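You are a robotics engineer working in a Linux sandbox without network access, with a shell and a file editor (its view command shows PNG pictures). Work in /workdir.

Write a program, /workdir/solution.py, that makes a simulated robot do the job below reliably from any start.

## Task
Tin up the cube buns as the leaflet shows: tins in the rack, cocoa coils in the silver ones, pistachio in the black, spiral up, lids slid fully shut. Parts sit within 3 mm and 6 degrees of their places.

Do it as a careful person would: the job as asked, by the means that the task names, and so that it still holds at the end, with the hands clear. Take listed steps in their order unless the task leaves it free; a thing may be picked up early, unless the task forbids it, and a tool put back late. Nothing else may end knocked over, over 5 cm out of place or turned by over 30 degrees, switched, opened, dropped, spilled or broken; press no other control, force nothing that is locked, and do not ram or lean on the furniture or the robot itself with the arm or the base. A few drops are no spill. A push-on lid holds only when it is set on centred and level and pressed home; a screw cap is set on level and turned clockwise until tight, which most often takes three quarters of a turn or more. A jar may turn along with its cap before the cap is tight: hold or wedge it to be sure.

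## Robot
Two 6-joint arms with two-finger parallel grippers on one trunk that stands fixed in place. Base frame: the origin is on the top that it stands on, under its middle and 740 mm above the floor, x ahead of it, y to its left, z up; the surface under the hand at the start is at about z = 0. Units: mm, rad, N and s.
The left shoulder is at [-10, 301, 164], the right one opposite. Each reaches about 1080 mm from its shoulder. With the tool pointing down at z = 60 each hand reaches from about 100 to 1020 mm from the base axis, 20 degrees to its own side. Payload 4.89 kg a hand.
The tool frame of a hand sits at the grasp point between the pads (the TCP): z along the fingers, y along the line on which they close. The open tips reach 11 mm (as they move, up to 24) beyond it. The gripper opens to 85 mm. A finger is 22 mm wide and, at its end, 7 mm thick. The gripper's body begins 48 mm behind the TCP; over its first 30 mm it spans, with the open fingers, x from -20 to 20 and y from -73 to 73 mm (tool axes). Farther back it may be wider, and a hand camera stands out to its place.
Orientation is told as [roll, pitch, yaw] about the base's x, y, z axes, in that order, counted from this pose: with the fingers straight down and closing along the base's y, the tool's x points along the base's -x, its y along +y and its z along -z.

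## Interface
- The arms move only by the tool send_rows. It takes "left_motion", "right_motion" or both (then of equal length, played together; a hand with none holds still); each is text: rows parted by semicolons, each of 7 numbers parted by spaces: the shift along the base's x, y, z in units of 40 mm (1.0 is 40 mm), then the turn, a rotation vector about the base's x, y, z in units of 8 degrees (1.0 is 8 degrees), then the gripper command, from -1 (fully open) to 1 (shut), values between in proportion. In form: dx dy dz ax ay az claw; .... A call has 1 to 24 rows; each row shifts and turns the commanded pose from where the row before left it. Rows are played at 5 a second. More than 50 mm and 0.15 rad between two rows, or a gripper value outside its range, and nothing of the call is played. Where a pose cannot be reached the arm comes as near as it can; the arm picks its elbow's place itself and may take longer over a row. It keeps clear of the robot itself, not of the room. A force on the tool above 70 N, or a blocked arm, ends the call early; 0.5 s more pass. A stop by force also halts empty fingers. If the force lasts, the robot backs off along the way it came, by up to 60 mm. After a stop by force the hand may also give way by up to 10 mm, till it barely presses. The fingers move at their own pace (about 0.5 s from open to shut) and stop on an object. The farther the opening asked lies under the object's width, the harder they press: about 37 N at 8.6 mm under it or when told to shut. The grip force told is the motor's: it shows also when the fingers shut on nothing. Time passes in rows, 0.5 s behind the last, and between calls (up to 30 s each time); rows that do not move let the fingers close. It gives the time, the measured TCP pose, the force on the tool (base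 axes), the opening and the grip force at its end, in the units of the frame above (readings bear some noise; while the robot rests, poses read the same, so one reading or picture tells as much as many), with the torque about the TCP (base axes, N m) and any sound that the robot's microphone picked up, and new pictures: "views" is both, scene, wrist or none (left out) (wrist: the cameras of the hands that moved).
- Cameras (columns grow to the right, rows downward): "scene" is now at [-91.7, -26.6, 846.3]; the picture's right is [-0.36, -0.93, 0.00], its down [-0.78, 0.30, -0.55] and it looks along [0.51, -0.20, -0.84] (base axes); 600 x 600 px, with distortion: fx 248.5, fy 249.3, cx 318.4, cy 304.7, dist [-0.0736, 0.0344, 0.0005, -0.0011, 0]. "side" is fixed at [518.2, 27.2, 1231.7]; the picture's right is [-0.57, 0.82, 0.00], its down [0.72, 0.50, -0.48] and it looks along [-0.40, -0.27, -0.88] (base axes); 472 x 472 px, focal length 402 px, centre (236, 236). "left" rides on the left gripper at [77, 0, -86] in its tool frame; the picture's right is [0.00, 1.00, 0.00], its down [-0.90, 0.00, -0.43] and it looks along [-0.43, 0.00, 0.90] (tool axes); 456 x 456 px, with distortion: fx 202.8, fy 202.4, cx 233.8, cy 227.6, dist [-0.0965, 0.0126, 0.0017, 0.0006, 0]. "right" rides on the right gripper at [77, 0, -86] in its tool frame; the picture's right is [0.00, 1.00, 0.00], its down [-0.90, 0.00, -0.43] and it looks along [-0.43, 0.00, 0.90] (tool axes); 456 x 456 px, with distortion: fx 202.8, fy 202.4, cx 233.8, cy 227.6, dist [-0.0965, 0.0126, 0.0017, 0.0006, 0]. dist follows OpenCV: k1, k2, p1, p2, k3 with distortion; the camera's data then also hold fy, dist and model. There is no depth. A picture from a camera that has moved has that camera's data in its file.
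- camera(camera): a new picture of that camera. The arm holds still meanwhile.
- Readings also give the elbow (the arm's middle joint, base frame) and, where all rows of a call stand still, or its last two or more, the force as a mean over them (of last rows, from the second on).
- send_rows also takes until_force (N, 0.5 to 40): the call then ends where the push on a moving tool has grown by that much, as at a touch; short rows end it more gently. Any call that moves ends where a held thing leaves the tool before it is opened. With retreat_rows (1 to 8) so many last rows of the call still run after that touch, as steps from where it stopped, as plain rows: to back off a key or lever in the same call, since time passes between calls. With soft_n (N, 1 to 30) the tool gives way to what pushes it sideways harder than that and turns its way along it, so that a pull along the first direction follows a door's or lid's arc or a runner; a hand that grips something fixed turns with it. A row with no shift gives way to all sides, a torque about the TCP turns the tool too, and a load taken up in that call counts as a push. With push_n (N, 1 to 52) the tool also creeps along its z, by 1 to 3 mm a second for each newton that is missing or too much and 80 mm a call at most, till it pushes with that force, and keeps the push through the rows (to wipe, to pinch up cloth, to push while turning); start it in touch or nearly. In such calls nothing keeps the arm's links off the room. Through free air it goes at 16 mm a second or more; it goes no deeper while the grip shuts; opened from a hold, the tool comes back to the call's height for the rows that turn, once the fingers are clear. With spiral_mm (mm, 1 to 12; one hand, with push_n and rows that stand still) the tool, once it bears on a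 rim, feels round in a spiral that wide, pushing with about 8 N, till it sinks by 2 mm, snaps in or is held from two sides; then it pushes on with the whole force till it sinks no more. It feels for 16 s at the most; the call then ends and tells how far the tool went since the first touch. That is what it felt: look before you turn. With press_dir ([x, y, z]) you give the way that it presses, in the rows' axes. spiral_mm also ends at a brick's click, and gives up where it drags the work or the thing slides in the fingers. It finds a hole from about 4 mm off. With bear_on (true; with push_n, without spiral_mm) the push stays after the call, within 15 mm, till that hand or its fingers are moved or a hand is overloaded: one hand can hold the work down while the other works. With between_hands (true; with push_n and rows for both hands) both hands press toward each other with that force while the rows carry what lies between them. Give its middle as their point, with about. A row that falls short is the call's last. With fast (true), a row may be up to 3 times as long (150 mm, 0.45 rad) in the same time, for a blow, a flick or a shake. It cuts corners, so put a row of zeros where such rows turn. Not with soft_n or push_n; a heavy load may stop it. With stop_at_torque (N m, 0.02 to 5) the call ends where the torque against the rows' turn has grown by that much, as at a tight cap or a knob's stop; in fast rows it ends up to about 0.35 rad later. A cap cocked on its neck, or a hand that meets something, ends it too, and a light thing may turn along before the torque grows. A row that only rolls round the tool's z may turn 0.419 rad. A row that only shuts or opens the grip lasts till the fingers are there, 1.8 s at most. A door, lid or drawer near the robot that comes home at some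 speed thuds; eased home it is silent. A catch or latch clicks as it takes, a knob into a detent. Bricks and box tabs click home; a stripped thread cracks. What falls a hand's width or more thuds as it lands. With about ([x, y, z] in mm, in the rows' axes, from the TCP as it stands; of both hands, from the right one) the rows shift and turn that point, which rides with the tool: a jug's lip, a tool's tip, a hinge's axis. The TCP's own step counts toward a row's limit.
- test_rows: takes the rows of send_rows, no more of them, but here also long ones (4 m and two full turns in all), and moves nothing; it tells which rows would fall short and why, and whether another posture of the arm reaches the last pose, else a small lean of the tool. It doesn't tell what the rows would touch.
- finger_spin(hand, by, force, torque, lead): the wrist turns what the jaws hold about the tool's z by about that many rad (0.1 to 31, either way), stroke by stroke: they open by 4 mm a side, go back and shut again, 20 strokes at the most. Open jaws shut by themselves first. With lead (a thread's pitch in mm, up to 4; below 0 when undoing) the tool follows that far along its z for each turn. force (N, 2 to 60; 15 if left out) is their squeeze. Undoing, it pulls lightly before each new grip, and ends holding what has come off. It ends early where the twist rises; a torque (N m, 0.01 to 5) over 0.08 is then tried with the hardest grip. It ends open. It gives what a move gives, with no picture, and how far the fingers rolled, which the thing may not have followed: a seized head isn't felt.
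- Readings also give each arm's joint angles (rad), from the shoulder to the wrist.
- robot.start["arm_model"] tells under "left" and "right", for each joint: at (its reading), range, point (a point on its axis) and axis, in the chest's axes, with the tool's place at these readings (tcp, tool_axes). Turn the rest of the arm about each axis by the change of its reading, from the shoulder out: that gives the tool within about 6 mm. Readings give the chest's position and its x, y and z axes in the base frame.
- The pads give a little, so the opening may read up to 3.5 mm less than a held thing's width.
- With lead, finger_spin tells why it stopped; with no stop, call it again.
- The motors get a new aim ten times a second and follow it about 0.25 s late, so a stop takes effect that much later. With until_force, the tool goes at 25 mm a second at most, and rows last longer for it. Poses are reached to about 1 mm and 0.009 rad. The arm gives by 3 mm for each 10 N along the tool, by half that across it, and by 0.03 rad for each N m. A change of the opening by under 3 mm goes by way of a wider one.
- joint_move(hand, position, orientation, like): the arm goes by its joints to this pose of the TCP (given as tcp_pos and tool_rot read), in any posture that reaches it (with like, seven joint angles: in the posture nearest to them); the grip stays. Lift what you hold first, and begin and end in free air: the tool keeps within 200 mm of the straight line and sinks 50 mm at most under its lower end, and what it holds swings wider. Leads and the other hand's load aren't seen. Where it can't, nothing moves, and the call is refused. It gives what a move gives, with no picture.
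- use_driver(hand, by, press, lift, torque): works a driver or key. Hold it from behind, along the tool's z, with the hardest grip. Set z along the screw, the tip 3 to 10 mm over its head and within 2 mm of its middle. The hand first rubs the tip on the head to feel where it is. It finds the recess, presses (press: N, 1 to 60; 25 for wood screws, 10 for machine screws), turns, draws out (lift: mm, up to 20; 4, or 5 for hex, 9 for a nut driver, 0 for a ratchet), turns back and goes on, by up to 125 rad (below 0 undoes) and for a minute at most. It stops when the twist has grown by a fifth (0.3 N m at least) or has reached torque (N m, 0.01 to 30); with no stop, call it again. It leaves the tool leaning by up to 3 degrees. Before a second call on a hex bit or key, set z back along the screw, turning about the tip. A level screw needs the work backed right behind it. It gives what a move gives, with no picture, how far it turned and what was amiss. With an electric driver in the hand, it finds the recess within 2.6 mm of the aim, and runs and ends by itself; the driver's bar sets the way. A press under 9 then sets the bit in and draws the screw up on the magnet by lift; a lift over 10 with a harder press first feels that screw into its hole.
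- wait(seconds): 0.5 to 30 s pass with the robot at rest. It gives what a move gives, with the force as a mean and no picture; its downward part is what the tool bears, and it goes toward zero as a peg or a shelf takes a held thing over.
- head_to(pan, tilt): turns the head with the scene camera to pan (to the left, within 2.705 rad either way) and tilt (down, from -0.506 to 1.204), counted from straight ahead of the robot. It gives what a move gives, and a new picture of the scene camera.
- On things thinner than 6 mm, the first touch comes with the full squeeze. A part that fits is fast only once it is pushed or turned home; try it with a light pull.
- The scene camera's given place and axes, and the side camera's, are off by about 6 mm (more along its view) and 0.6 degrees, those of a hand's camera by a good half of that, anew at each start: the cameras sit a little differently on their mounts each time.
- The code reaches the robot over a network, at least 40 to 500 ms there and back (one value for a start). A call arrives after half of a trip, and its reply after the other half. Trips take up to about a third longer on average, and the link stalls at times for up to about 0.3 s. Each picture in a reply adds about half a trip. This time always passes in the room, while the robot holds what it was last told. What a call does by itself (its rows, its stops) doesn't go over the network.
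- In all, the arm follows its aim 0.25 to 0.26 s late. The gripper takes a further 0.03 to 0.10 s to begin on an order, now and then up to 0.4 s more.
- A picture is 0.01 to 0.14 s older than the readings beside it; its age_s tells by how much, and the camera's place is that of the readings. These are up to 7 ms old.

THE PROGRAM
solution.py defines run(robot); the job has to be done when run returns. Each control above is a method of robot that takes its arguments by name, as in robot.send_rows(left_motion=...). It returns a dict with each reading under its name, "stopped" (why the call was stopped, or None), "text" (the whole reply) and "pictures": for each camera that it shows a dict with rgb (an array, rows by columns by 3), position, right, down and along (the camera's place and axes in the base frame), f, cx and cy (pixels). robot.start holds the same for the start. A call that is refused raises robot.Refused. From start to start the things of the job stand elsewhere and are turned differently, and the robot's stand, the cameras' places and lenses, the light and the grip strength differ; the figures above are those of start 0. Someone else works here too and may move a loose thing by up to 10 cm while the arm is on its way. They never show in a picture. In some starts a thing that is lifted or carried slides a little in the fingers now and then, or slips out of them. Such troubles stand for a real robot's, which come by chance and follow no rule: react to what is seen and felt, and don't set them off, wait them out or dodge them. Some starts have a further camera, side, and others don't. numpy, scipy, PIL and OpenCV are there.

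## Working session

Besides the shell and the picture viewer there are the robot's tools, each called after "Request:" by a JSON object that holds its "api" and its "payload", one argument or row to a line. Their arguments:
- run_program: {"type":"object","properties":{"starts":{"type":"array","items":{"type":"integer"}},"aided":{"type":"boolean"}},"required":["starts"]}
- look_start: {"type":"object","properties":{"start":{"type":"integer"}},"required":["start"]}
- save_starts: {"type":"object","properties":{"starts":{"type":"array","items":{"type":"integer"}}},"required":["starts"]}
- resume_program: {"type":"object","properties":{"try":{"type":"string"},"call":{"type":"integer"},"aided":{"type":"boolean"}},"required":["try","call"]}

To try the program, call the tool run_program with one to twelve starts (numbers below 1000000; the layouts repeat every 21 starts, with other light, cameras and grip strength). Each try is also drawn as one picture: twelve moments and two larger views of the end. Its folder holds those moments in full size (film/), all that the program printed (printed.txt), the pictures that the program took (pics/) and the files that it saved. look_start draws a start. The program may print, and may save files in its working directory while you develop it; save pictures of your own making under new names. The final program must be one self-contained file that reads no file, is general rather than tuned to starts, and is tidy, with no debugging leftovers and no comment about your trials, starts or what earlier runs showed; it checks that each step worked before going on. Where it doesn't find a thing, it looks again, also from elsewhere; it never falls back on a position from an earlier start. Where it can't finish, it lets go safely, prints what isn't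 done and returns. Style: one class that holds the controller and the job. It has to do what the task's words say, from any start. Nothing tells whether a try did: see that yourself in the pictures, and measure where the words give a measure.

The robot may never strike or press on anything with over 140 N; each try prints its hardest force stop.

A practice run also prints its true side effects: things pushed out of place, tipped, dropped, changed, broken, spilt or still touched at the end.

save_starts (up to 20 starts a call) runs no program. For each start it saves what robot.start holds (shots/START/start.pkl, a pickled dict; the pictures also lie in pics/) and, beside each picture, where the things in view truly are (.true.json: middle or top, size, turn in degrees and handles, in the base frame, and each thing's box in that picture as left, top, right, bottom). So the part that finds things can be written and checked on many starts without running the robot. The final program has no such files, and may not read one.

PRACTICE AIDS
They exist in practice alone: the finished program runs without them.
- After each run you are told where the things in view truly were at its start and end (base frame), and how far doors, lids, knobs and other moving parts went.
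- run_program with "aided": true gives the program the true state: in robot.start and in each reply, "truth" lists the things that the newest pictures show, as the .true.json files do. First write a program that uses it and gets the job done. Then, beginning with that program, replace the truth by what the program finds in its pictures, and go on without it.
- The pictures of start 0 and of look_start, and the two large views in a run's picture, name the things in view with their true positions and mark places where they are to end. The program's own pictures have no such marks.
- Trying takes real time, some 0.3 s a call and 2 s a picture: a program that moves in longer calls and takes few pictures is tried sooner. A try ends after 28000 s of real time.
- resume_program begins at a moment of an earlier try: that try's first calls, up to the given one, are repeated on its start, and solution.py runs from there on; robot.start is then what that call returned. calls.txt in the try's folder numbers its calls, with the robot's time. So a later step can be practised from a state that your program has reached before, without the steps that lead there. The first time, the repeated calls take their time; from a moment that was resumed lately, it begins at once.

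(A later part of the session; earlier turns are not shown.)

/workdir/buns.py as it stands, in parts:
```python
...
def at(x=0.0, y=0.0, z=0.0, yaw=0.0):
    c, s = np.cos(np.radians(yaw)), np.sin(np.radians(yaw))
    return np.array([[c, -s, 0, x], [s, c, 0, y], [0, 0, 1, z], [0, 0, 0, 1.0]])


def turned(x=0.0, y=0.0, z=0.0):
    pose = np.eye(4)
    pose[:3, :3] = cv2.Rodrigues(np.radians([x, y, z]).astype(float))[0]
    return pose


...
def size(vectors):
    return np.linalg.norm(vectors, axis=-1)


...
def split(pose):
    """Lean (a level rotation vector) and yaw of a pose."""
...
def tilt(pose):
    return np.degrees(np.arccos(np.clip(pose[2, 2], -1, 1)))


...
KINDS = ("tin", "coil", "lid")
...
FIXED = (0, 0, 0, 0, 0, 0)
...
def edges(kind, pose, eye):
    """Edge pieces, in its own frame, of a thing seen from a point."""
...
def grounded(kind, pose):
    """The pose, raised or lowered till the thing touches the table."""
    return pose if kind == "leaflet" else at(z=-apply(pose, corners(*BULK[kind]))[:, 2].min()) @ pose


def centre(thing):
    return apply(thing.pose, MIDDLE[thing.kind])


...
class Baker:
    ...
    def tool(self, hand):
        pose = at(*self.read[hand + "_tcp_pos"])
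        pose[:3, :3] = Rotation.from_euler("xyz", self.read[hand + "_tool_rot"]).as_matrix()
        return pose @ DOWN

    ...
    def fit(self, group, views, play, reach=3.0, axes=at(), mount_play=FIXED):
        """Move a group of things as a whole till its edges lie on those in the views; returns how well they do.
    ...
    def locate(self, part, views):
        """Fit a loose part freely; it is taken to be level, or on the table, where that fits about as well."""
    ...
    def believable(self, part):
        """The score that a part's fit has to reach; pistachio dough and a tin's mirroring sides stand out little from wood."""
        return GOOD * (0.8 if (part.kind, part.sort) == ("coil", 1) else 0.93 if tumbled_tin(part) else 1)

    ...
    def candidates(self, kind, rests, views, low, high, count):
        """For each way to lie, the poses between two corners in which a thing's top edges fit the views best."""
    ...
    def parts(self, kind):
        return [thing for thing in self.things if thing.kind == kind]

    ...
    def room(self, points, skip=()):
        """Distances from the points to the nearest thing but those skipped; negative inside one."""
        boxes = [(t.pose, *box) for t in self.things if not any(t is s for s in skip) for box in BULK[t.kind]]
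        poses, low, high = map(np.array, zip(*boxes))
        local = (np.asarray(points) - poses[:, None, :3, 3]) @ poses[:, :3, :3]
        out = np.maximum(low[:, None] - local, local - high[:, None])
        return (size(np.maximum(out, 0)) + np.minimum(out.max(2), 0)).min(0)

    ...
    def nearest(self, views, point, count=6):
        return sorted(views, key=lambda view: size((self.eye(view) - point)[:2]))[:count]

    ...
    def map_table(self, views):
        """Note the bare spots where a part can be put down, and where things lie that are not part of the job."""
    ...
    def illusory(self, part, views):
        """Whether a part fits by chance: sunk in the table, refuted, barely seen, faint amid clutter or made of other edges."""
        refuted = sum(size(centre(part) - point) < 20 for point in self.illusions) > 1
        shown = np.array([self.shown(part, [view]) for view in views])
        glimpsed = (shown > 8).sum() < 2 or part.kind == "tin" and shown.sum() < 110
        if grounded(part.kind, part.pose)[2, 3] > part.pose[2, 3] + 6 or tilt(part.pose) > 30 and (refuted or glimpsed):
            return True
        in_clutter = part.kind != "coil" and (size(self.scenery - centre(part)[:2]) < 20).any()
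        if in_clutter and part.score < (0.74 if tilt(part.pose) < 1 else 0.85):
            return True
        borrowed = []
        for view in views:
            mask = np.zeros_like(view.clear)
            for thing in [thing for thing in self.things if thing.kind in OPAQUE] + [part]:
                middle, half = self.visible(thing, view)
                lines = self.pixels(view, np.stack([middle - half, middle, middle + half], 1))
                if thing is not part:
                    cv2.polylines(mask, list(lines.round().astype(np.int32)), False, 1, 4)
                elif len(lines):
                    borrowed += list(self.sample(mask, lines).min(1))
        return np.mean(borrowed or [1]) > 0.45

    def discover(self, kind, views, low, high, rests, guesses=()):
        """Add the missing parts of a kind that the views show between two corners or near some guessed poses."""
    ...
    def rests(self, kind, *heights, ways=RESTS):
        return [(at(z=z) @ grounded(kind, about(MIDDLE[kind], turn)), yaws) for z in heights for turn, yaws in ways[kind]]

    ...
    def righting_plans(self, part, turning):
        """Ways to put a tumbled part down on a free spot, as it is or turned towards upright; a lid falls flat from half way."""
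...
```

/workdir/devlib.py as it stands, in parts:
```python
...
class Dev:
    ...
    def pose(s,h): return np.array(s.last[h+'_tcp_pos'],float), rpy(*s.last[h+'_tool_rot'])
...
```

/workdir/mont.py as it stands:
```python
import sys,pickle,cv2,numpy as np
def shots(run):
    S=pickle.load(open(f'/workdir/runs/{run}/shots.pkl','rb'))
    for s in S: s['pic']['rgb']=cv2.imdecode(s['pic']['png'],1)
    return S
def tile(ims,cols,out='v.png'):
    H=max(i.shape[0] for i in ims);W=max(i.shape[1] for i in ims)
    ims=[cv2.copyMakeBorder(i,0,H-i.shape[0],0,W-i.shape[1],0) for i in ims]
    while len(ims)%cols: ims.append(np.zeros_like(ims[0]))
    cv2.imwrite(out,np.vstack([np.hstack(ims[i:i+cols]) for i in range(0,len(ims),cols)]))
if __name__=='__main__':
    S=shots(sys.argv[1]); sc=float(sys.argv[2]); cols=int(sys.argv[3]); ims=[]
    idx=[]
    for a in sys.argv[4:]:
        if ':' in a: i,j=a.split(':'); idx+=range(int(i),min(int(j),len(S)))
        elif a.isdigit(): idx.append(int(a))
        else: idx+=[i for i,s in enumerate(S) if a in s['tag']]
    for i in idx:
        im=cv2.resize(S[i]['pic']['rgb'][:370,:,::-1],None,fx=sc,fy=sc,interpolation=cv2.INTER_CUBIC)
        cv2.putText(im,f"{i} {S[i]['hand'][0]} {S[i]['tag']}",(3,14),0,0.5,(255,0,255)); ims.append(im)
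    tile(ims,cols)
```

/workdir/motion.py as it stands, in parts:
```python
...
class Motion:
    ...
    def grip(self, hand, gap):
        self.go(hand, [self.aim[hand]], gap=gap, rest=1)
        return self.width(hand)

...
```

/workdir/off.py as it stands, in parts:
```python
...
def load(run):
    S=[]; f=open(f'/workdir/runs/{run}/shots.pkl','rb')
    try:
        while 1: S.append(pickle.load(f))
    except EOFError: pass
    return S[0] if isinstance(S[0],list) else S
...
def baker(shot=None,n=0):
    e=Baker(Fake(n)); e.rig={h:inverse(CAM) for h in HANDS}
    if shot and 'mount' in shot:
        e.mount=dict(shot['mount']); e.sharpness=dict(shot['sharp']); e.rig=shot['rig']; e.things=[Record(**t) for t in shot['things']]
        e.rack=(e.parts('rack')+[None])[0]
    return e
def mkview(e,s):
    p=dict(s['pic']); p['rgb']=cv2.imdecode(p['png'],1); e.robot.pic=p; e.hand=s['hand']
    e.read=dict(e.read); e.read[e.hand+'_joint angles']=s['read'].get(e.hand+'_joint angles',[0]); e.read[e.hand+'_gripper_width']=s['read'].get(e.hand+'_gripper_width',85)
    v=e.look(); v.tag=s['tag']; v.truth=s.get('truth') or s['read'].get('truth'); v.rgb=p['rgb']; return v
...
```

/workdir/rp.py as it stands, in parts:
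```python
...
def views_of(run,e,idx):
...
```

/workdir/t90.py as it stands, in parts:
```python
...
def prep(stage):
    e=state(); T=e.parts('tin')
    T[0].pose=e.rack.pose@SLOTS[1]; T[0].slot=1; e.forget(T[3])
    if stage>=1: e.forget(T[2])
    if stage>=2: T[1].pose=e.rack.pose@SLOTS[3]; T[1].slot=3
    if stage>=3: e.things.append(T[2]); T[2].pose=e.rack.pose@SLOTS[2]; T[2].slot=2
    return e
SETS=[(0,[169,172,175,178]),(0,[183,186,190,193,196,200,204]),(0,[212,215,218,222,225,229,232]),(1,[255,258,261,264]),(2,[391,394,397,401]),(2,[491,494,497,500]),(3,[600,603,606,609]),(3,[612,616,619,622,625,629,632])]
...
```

View /workdir/v.png

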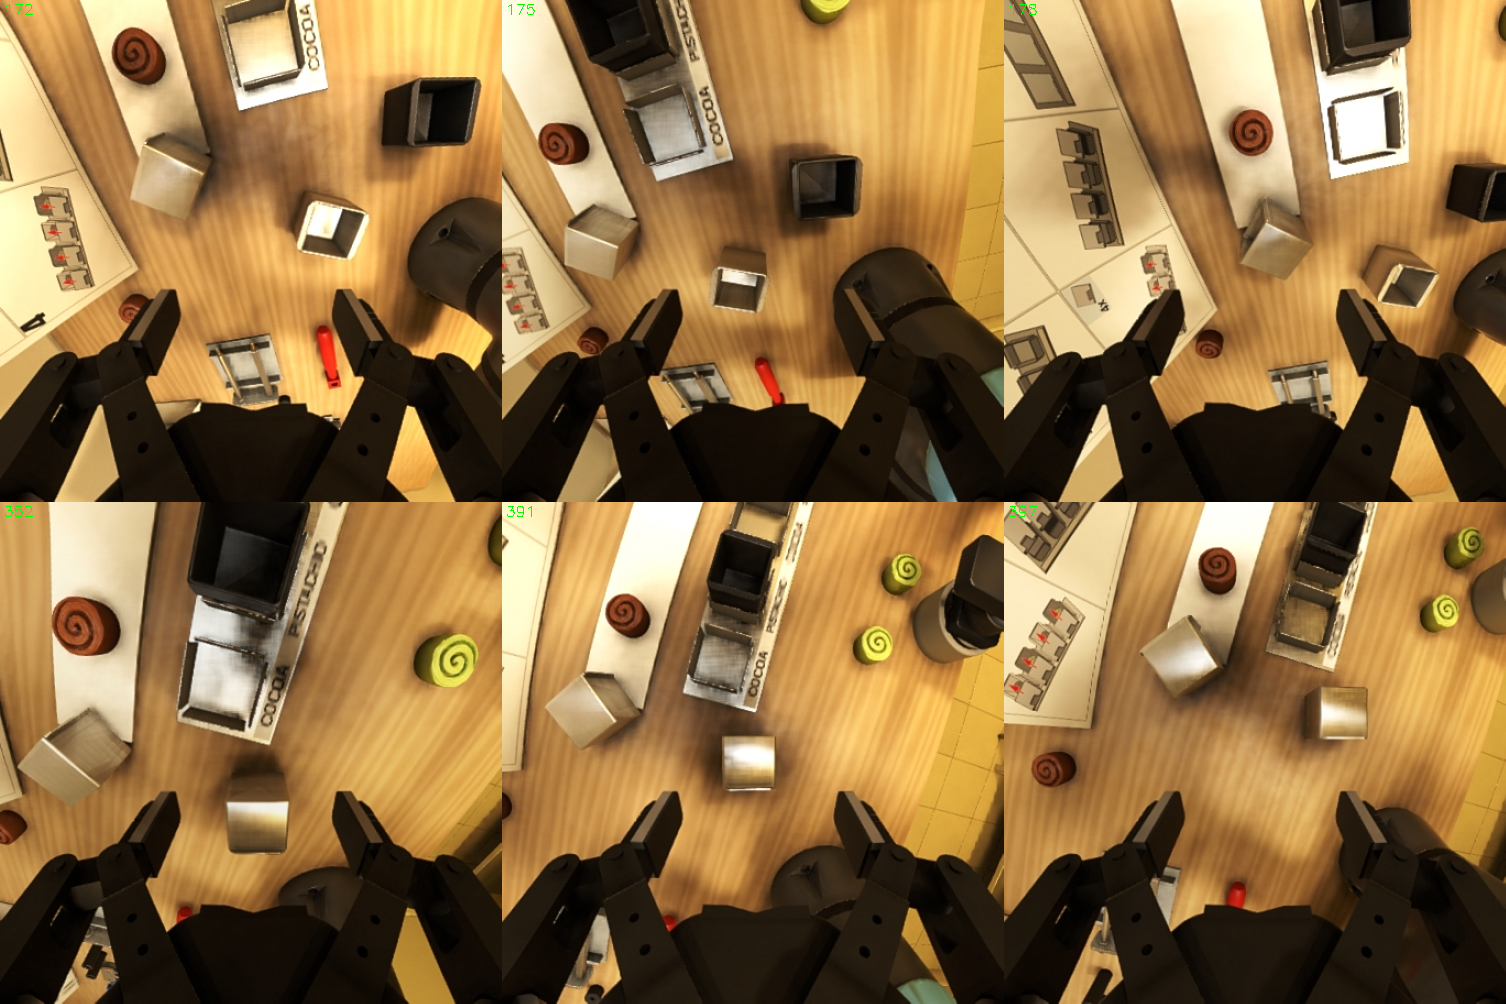

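```bash
cd /workdir && cat > t91.py <<'E'
from t90 import *
e=prep(0); V=views_of(run,e,SETS[0][1])
part=Record(kind='tin',pose=at(397.5,244,58,142)@turned(x=180),slot=None,sort=None,inspected=False)
part.score=e.locate(part,V); print(P(part.pose),part.score)
print('sunk',grounded('tin',part.pose)[2,3]-part.pose[2,3],'scenery dist',np.sort(size(e.scenery-centre(part)[:2]))[:8], len(e.scenery))
im=np.full((400,900,3),255,np.uint8)
for x,y in e.scenery: cv2.circle(im,(int(450-y/2),int(360-x/2)),2,(0,0,0),-1)
for t in e.things:
    x,y=t.pose[:2,3]; cv2.putText(im,t.kind[0],(int(450-y/2),int(360-x/2)),0,0.5,(0,0,255))
x,y=centre(part)[:2]; cv2.circle(im,(int(450-y/2),int(360-x/2)),10,(255,0,0),1)
cv2.imwrite('v.png',im)
E
python t91.py; grep -n "scenery" buns.py; grep -l "scenery" t*.py mk*.py
```

```text
(373.5,259.3,31.4 y42 t84) 0.6655449577003637
sunk -0.00848146703352981 scenery dist [11.72 18.01 24.36 25.34 26.67 32.08 34.06 39.33] 1221
269:        self.scenery = np.zeros((0, 2))
838:        self.scenery = busy[self.room(np.insert(busy, 2, 10, axis=1)) > 50]
847:        in_clutter = part.kind != "coil" and (size(self.scenery - centre(part)[:2]) < 20).any()
t65.py
t81.py
t91.py
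```

View /workdir/v.png

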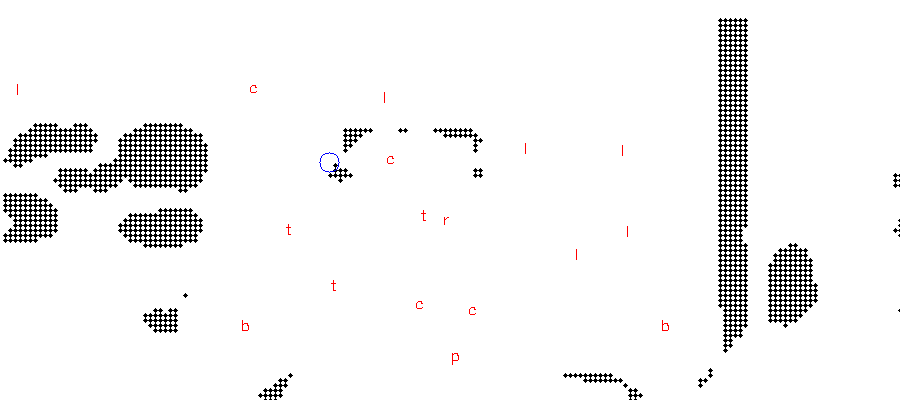

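```bash
cd /workdir && cat t65.py; echo ------; cat t81.py; echo -----; cat dev.py | head -70; ls runs/*/shots.pkl | wc -l
```

```text
from off import *
from multiprocessing import Pool
cv2.setNumThreads(1)
O=pickle.load(open('finds.pkl','rb'))
def f(run):
    S=load(run); k0=next(i for i,s in enumerate(S) if s['tag'] not in('survey','look_at_rack'))
    e0=baker(S[k0]); e0.map_table([mkview(e0,s) for s in S[:k0] if s['tag']=='survey']); out=[]
    for o in O:
        if o[0]==run:
            t=next(t for t in S[o[1]]['things'] if P(t['pose'])==o[4]); out.append((o,size(e0.scenery-centre(Record(**t))[:2]).min(initial=999)))
    return out,(len(e0.spots),len(e0.scenery))
if __name__=='__main__':
    with Pool(2) as p: R=p.map(f,sorted({o[0] for o in O}))
    print(np.percentile([r[1] for r in R],[0,50,100],axis=0)); R=sum([r[0] for r in R],[])
    print('ghosts',sum(not o[3] for o,d in R),'left:'); [print(o[0],o[2],o[4],round(o[5],2),round(d)) for o,d in R if not o[3] and not(d<20 and o[5]<.85) and o[0]>'025']
    print('real near scenery'); [print(o[0],o[2],o[4],round(o[5],2),round(d)) for o,d in R if o[3] and d<35]
    S=load('032_start176'); e=baker(S[122]); g=[t for t in S[118]['things'] if t['kind']=='lid' and tilt(t['pose'])>30][0]['pose']
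    e.discover('lid',[mkview(e,s) for s in S[119:123]],(100,-400),(300,-200),e.rests('lid',2),[g]); print([(P(t.pose),t.score) for t in e.parts('lid')])
------
from off import *
from multiprocessing import Pool
import itertools
cv2.setNumThreads(1)
def f(run):
    S=load(run); out=[]
    n0=next(i for i,s in enumerate(S) if s['tag']=='inspect'); e0=baker(S[n0]); e0.map_table([mkview(e0,s) for s in S[:n0] if s['tag']=='survey'])
    seen=0
    for key,g in itertools.groupby(list(enumerate(S))[n0:],key=lambda a:(a[1]['tag'],a[1]['hand'])):
        g=list(g)
        if key[0] not in('seek','survey'): continue
        seen+=1
        if seen>16: break
        e=baker(g[0][1]); e.scenery=e0.scenery; V=[mkview(e,s) for _,s in g]; old=e.parts('tin')
        T={tuple(t['centre']):t for _,s in g for t in s['truth'] if 'cube tin' in t['name'] and not any(size(centre(o)-t['centre'])<15 for o in old)}
        c=np.mean([v.tool[:2,3] for v in V],0); lo,hi=(c-240,c+240) if key[0]=='seek' else ((-30,-850),(680,850))
        F=[]
        for pose in e.candidates('tin',e.rests('tin',2),V,lo,hi,9-len(old)):
            p=Record(kind='tin',pose=pose,slot=None,sort=None,inspected=False); near=e.nearest(V,centre(p)); p.score=e.locate(p,near)
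            if p.score>.5 and not e.illusory(p,near):
                F.append((any(size(centre(p)-k)<8 for k in T),round(float(p.score),2),e.shown(p,near),int(tilt(p.pose)),tuple(centre(p).round().astype(int).tolist())))
        F.sort(key=lambda a:-(a[1]-.5)*a[2]); K=[]
        for a in F:
            if all(size(np.subtract(a[4],b[4]))>28 for b in K): K.append(a)
        vis=[(t['tilt'],sum(e.shown(Record(kind='tin',pose=at(*k)@turned(x=180)@at(z=-28)),[v])>20 for v in V)) for k,t in T.items() if (np.array(k[:2])>lo).all() and (np.array(k[:2])<hi).all()]
        out.append((run[4:],g[0][0],key[0],vis,K))
    return out
if __name__=='__main__':
    with Pool(2) as pl: O=sum(pl.map(f,['029_start142','039_start184']+[r[5:] for r in sorted(glob.glob('runs/044_*'))]),[])
    pickle.dump(O,open('cubes4.pkl','wb'))
    print('true tumbled',sorted((a[1],a[2]) for o in O for a in o[4] if a[0] and a[3]>30))
    print('false',sorted((a[1],a[2],a[3]) for o in O for a in o[4] if not a[0]))
    for o in O:
        if sum(n>1 for _,n in o[3])>sum(a[0] for a in o[4]): print('missed',o[:4])
-----
"""Logging wrapper for development runs."""
import sys; sys.path.insert(0,'/workdir')
import importlib.util, pickle, time, traceback, shutil, os
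from buns import *
import buns
cv2.setNumThreads(1)
np.set_printoptions(suppress=True,precision=1,linewidth=200)
NAME={'tin':'cube tin','coil':'dough coil','lid':'sliding lid','rack':'tin rack','leaflet':'leaflet'}
def P(p): return f"({p[0,3]:.1f},{p[1,3]:.1f},{p[2,3]:.1f} y{split(p)[1]:.0f} t{tilt(p):.0f})"
class Proxy:
    def __init__(s,robot,dev): s.r=robot; s.d=dev; s.start=robot.start; s.Refused=robot.Refused
    def __getattr__(s,k): return getattr(s.r,k)
    def camera(s,camera):
        r=s.r.camera(camera=camera); p=dict(r['pictures'][camera]); p['png']=cv2.imencode('.png',p.pop('rgb'))[1]
        s.d.truth=r.get('truth',[])
        st=[f.name for f in traceback.extract_stack() if f.filename.endswith('buns.py')]
        tag=next((n for n in st[::-1] if n not in('look','look_from','look_round')),'')
        pickle.dump(dict(tag=tag,hand=camera,pic=p,truth=s.d.truth,read={k:v for k,v in s.d.read.items() if k not in('pictures','text','truth')},
            things=[dict(vars(t)) for t in s.d.things],mount=dict(s.d.mount),sharp=dict(s.d.sharpness),rig=s.d.rig),s.d.sf); s.d.sf.flush()
        s.d.n+=1
        return r
class Dev(Baker):
    n=0; truth=[]; depth=0; lastfit=0
    def __init__(s,robot):
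        s.f=open('log.txt','w'); s.sf=open('shots.pkl','wb'); super().__init__(Proxy(robot,s))
    def log(s,*a): print(f"{s.read.get('time',0):.0f} #{s.n}",*a,file=s.f,flush=True)
    def err(s,part):
        c=[t for t in s.truth if NAME[part.kind] in t['name']]
        if not c: return ''
        m=apply(part.pose,(0,0,{'tin':28,'coil':13.7,'lid':12.7,'rack':15}[part.kind]))
        t=min(c,key=lambda t:size(m-t['centre'])); return f"ERR{m-t['centre']} tilt{t['tilt']}"
    def fit(s,*a,**k):
        s.lastfit=super().fit(*a,**k); return s.lastfit
    def fit_best(s,*a,**k):
        s.lastfit=super().fit_best(*a,**k); return s.lastfit
    def follow(s,*a,**k):
        why=super().follow(*a,**k)
        if why:
            st=[f.name for f in traceback.extract_stack() if f.filename.endswith('buns.py')]
            s.log('    stop',st[-2:],why[:60],s.tool(s.hand)[:3,3],'F',np.array(s.read[s.hand+'_contact_force']),'w',s.width(),[v for k,v in s.read.items() if 'out of reach' in k])
        return why
    def explore(s):
        super().explore()
        s.log('EXPLORED sharp',s.sharpness,'mount',[np.r_[change(at(),m)] for m in s.mount.values()],'safe_x',round(s.safe_x),'spots',len(s.spots),'leaflets',[P(t.pose) for t in s.parts('leaflet')],'rack',P(s.rack.pose),'cpu',round(time.process_time()))
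    def discover(s,kind,*a,**k):
        old=s.parts(kind); t0=time.process_time(); super().discover(kind,*a,**k)
        s.log('  discover',kind,[f"{P(p.pose)} s{p.sort} q{p.score:.2f} l{p.light:.1f} {s.err(p) if len(old)>2 else ''}" for p in s.parts(kind) if not any(p is o for o in old)],'cpu',round(time.process_time()-t0,1))
    def choose(s,kind):
        t0=time.process_time(); p=super().choose(kind)
        if p: s.log('PLAN',kind,P(p.part.pose),'->',p.slot if p.slot is not None else P(p.goal),p.hand,'lean %.0f/%.0f'%(tilt(p.pick@DOWN),tilt(p.place@DOWN)),'w',p.grip.width,'cost',round(p.cost),'cpu',round(time.process_time()-t0,1))
        else: s.log('NO PLAN',kind)
        return p
    def locate(s,*a,**k):
        s.lastloc=super().locate(*a,**k); return s.lastloc
    def inspect(s,plan):
        b=plan.part.pose; r=super().inspect(plan); s.log('  inspect' if r else '  INSPECT FAILED',f'{s.lastloc:.2f} {s.lastfit:.2f}',P(plan.part.pose),change(b,plan.part.pose)[0],s.err(plan.part)); return r
    def follow_rack(s,views,within=0.0):
        s.pre=s.lastfit; b=s.rack.pose; s.lastfit=-1; r=super().follow_rack(views,within); s.rk=f"rack q{s.lastfit:.2f} {change(b,s.rack.pose)[0][:2]}"; return r
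    def check_hold(s,plan):
        s.rk=''; s.pre=None
        try: super().check_hold(plan)
        finally:
            d=change(inverse(plan.grip.pose),inverse(s.tool(s.hand))@plan.part.pose)
            s.log('  hold q%.2f'%(s.pre or s.lastfit),*d,'w',s.width(),s.rk,s.err(plan.part),'tin '+s.err(s.filling('tin',plan.slot)) if plan.part.kind=='lid' else '')
    def verify(s,part,slot):
        r=super().verify(part,slot); ref=s.rack.pose@SLOTS[slot] if part.kind=='tin' else s.filling('tin',slot).pose
        s.log('  verify' if r and part.slot is not None else '  VERIFY FAILED',part.kind,r,'q%.2f'%s.lastfit,*change(at(),inverse(ref)@part.pose),s.rk,s.err(part)); return r
    def nudge(s,*a): s.log('  nudge'); return super().nudge(*a)
    def content(s,tin,views):
        s.lastfit=-1; c=super().content(tin,views)
133
```

```bash
cd /workdir && cat > t92.py <<'E'
from off import *
from multiprocessing import Pool
import itertools
cv2.setNumThreads(1)
T0=time.time()
def f(run):
    if time.time()-T0>200: return []
    S=load(run); out=[]
    n0=next(i for i,s in enumerate(S) if s['tag']=='inspect'); e0=baker(S[n0]); first=[mkview(e0,s) for s in S[:n0] if s['tag']=='survey']; e0.map_table(first)
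    ys=[centre(t)[1] for t in e0.things if t.kind in KINDS]
    seen={}
    for key,g in itertools.groupby(list(enumerate(S))[n0:],key=lambda a:(a[1]['tag'],a[1]['hand'])):
        g=list(g)
        if key[0] not in('seek','survey'): continue
        seen[key]=seen.get(key,0)+1
        if seen[key]>(2 if key[0]=='seek' else 1): continue
        e=baker(S[min(len(S)-1,g[-1][0]+1)]); V=[mkview(e,s) for _,s in g]
        c=np.mean([v.tool[:2,3] for v in V],0); lo,hi=(c-220,c+220) if key[0]=='seek' else ((-30,-850),(680,850))
        for kind in('tin','lid'):
            K=[]
            for pose in e.candidates(kind,e.rests(kind,2),V,lo,hi,6):
                p=Record(kind=kind,pose=pose,slot=None,sort=None,inspected=False); near=e.nearest(V,centre(p))
                if size(e0.scenery-centre(p)[:2]).min()>30: continue
                p.score=e.locate(p,near); d=size(e0.scenery-centre(p)[:2])
                if p.score>e.believable(p) and not e.illusory(p,near) and d.min()<20 and all(size(centre(p)-k)>20 for k in K):
                    K.append(centre(p)); before=e0.fit([p],e0.nearest(first,centre(p)),FIXED,1)
                    out.append((run,g[0][0],key[0],kind,centre(p).round().tolist(),int(tilt(p.pose)),'q %.2f before %.2f'%(p.score,before),'n',int((d<30).sum()),int((d<45).sum()),'inside',bool(min(ys)<centre(p)[1]<max(ys))))
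    return out+[(run,sum(seen.values()))]
if __name__=='__main__':
    runs=[r.split('/')[1] for r in sorted(glob.glob('runs/0[34]*/shots.pkl'))[::-1]]
    with Pool(2) as pl: O=sum(pl.map(f,runs,1),[])
    for o in O:
        if len(o)>2: print(*o)
    print(sum(len(o)==2 for o in O),sum(o[1] for o in O if len(o)==2))
E
time OMP_NUM_THREADS=1 OPENBLAS_NUM_THREADS=1 python t92.py
```

```text
Traceback (most recent call last):
  File "/workdir/t92.py", line 31, in <module>
    with Pool(2) as pl: O=sum(pl.map(f,runs,1),[])
                          ~~~^^^^^^^^^^^^^^^^^^^^^
TypeError: can only concatenate list (not "NoneType") to list

real	2m0.014s
user	3m50.663s
sys	0m2.376s
```

```bash
cd /workdir && sed -i 's/O=sum(pl.map(f,runs,1),\[\])/O=sum([o or [] for o in pl.map(f,runs,1)],[])/' t92.py && time OMP_NUM_THREADS=1 OPENBLAS_NUM_THREADS=1 python t92.py
```

```text
045_start208 36 seek tin [465.0, 28.0, 38.0] 82 q 0.76 before 0.14 n 7 12 inside True
045_start208 36 seek tin [417.0, 453.0, 35.0] 82 q 0.60 before 0.18 n 29 63 inside False
045_start208 67 survey lid [409.0, 449.0, 17.0] 176 q 0.65 before 0.43 n 27 66 inside False
045_start203 30 seek tin [245.0, 348.0, 31.0] 85 q 0.65 before 0.07 n 8 19 inside False
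045_start203 30 seek tin [354.0, 383.0, 32.0] 95 q 0.59 before 0.31 n 30 58 inside False
045_start203 34 survey tin [245.0, 347.0, 30.0] 85 q 0.67 before 0.06 n 8 18 inside False
045_start203 34 survey lid [120.0, -840.0, 13.0] 166 q 0.69 before 0.58 n 27 67 inside False
045_start203 34 survey lid [95.0, -829.0, 23.0] 91 q 0.66 before 0.28 n 28 61 inside False
045_start203 41 survey tin [245.0, 346.0, 32.0] 85 q 0.58 before 0.07 n 8 18 inside False
045_start203 41 survey lid [231.0, 696.0, 18.0] 169 q 0.63 before 0.50 n 24 52 inside False
045_start203 137 seek tin [245.0, 347.0, 31.0] 85 q 0.69 before 0.06 n 8 18 inside False
045_start194 30 seek lid [400.0, 445.0, 28.0] 172 q 0.71 before 0.52 n 26 61 inside False
045_start194 36 seek lid [400.0, 444.0, 28.0] 171 q 0.78 before 0.49 n 26 61 inside False
045_start194 61 survey lid [171.0, -790.0, 11.0] 166 q 0.68 before 0.49 n 27 61 inside False
044_start209 30 seek tin [412.0, 340.0, 37.0] 87 q 0.58 before 0.20 n 28 65 inside False
044_start209 30 seek lid [405.0, 351.0, 18.0] 176 q 0.68 before 0.35 n 28 61 inside False
044_start208 41 seek lid [400.0, 450.0, 25.0] 177 q 0.64 before 0.56 n 27 69 inside False
044_start208 107 survey lid [171.0, -790.0, 14.0] 167 q 0.67 before 0.47 n 27 61 inside False
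044_start207 52 survey lid [400.0, 649.0, 25.0] 0 q 0.62 before 0.54 n 27 66 inside False
044_start203 30 seek tin [361.0, 397.0, 30.0] 97 q 0.66 before 0.27 n 28 64 inside False
044_start203 92 survey tin [351.0, 431.0, 38.0] 89 q 0.60 before 0.24 n 27 65 inside False
044_start203 92 survey lid [231.0, 696.0, 19.0] 168 q 0.65 before 0.50 n 24 54 inside False
044_start203 112 survey lid [122.0, -837.0, 18.0] 165 q 0.66 before 0.37 n 29 64 inside False
044_start184 41 seek lid [367.0, 164.0, 4.0] 0 q 0.65 before 0.30 n 2 5 inside True
044_start142 40 seek lid [372.0, 169.0, 4.0] 0 q 0.69 before 0.35 n 3 8 inside True
044_start142 46 seek lid [407.0, 551.0, 16.0] 178 q 0.78 before 0.40 n 29 64 inside False
039_start190 35 seek tin [365.0, 101.0, 36.0] 85 q 0.59 before 0.30 n 2 2 inside True
039_start189 40 seek lid [399.0, 435.0, 4.0] 0 q 0.65 before 0.37 n 28 58 inside False
039_start184 47 seek tin [380.0, 534.0, 32.0] 0 q 0.65 before 0.22 n 27 56 inside False
039_start184 47 seek lid [406.0, 550.0, 18.0] 177 q 0.79 before 0.37 n 27 63 inside False
038_start178 75 seek lid [421.0, 29.0, 21.0] 150 q 0.83 before 0.40 n 7 26 inside True
032_start177 69 seek tin [430.0, 536.0, 29.0] 87 q 0.60 before 0.12 n 27 59 inside False
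51 188
real	2m7.399s
user	4m5.567s
sys	0m2.191s
```

```bash
cd /workdir && python - <<'E'
s=open('buns.py').read()
def sub(a,b):
    global s
    assert s.count(a)==1,a
    s=s.replace(a,b)
sub('''        self.scenery = np.zeros((0, 2))
''','''        self.scenery = np.zeros((0, 2))
        self.first_views = []
''')
sub('''        self.scenery = busy[self.room(np.insert(busy, 2, 10, axis=1)) > 50]
''','''        self.scenery = busy[self.room(np.insert(busy, 2, 10, axis=1)) > 50]
        self.first_views = views

    def mere_scenery(self, part):
        """Whether a tin or lid fits only faintly amid clutter, and not much better than it does in the first views."""
        distances = size(self.scenery - centre(part)[:2])
        if part.kind == "coil" or not (distances < 20).any() or part.score > (0.74 if tilt(part.pose) < 1 else 0.85):
            return False
        gain = part.score - self.fit([part], self.nearest(self.first_views, centre(part)), FIXED, 1)
        return gain < (0.55 if (distances < 30).sum() > 18 else 0.4)
''')
sub('''        in_clutter = part.kind != "coil" and (size(self.scenery - centre(part)[:2]) < 20).any()
        if in_clutter and part.score < (0.74 if tilt(part.pose) < 1 else 0.85):
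            return True
''','''        if self.mere_scenery(part):
            return True
''')
sub('''barely seen, faint amid clutter or made of other edges.''','''barely seen, mere scenery or made of other edges.''')
open('buns.py','w').write(s)
E
python rp.py 046_start240 >/dev/null; cat > t93.py <<'E'
from t90 import *
for st,idx in SETS:
    e=prep(st); V=views_of(run,e,idx); old=e.parts('tin'); c=V[0].tool[:2,3]
    lo,hi=(c-220,c+220) if len(idx)==4 else ((-30,-850),(680,850))
    e.discover('tin',V,lo,hi,e.rests('tin',2))
    new=[t for t in e.parts('tin') if not any(t is o for o in old)]
    print(idx[0],[(P(t.pose),t.sort,round(t.score,2),round(e.fit([t],e.nearest(e.first_views,centre(t)),FIXED,1),2)) for t in new])
del e.tool
t0=time.time(); pl=e.righting_plans(new[0],True); pl.sort(key=lambda p:p.cost); print(len(pl),[(p.hand,round(p.cost),P(p.goal),p.grip.width) for p in pl[:3]],time.time()-t0)
E
python t93.py; awk 'length>130' buns.py; python -m pyflakes buns.py 2>&1 | head; cp buns.py old/buns_v14.py; cp buns.py solution.py
```

```text
169 [('(373.5,259.4,31.4 y42 t84)', 0, np.float64(0.66), np.float64(0.06))]
183 [('(373.2,259.0,32.2 y42 t84)', 0, np.float64(0.75), np.float64(0.07))]
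212 [('(372.8,258.8,31.9 y-138 t83)', 0, np.float64(0.73), np.float64(0.07))]
255 [('(418.2,224.5,35.7 y53 t96)', 0, np.float64(0.67), np.float64(0.09))]
391 [('(226.6,223.8,29.2 y106 t85)', 0, np.float64(0.83), np.float64(0.06)), ('(375.2,257.7,30.3 y41 t83)', 0, np.float64(0.71), np.float64(0.08))]
491 [('(121.1,-159.2,0.0 y44 t0)', 0, np.float64(1.04), np.float64(0.02))]
600 [('(373.3,258.4,32.6 y42 t84)', 0, np.float64(0.6), np.float64(0.08))]
612 [('(373.5,257.6,32.2 y41 t83)', 0, np.float64(0.73), np.float64(0.08))]
681 [('left', 106, '(355.4,396.7,8.2 y161 t15)', 60), ('left', 107, '(418.8,300.6,8.2 y131 t15)', 60), ('left', 107, '(121.5,-152.9,8.2 y-19 t15)', 60)] 0.7711162567138672
python3.13: No module named pyflakes
```

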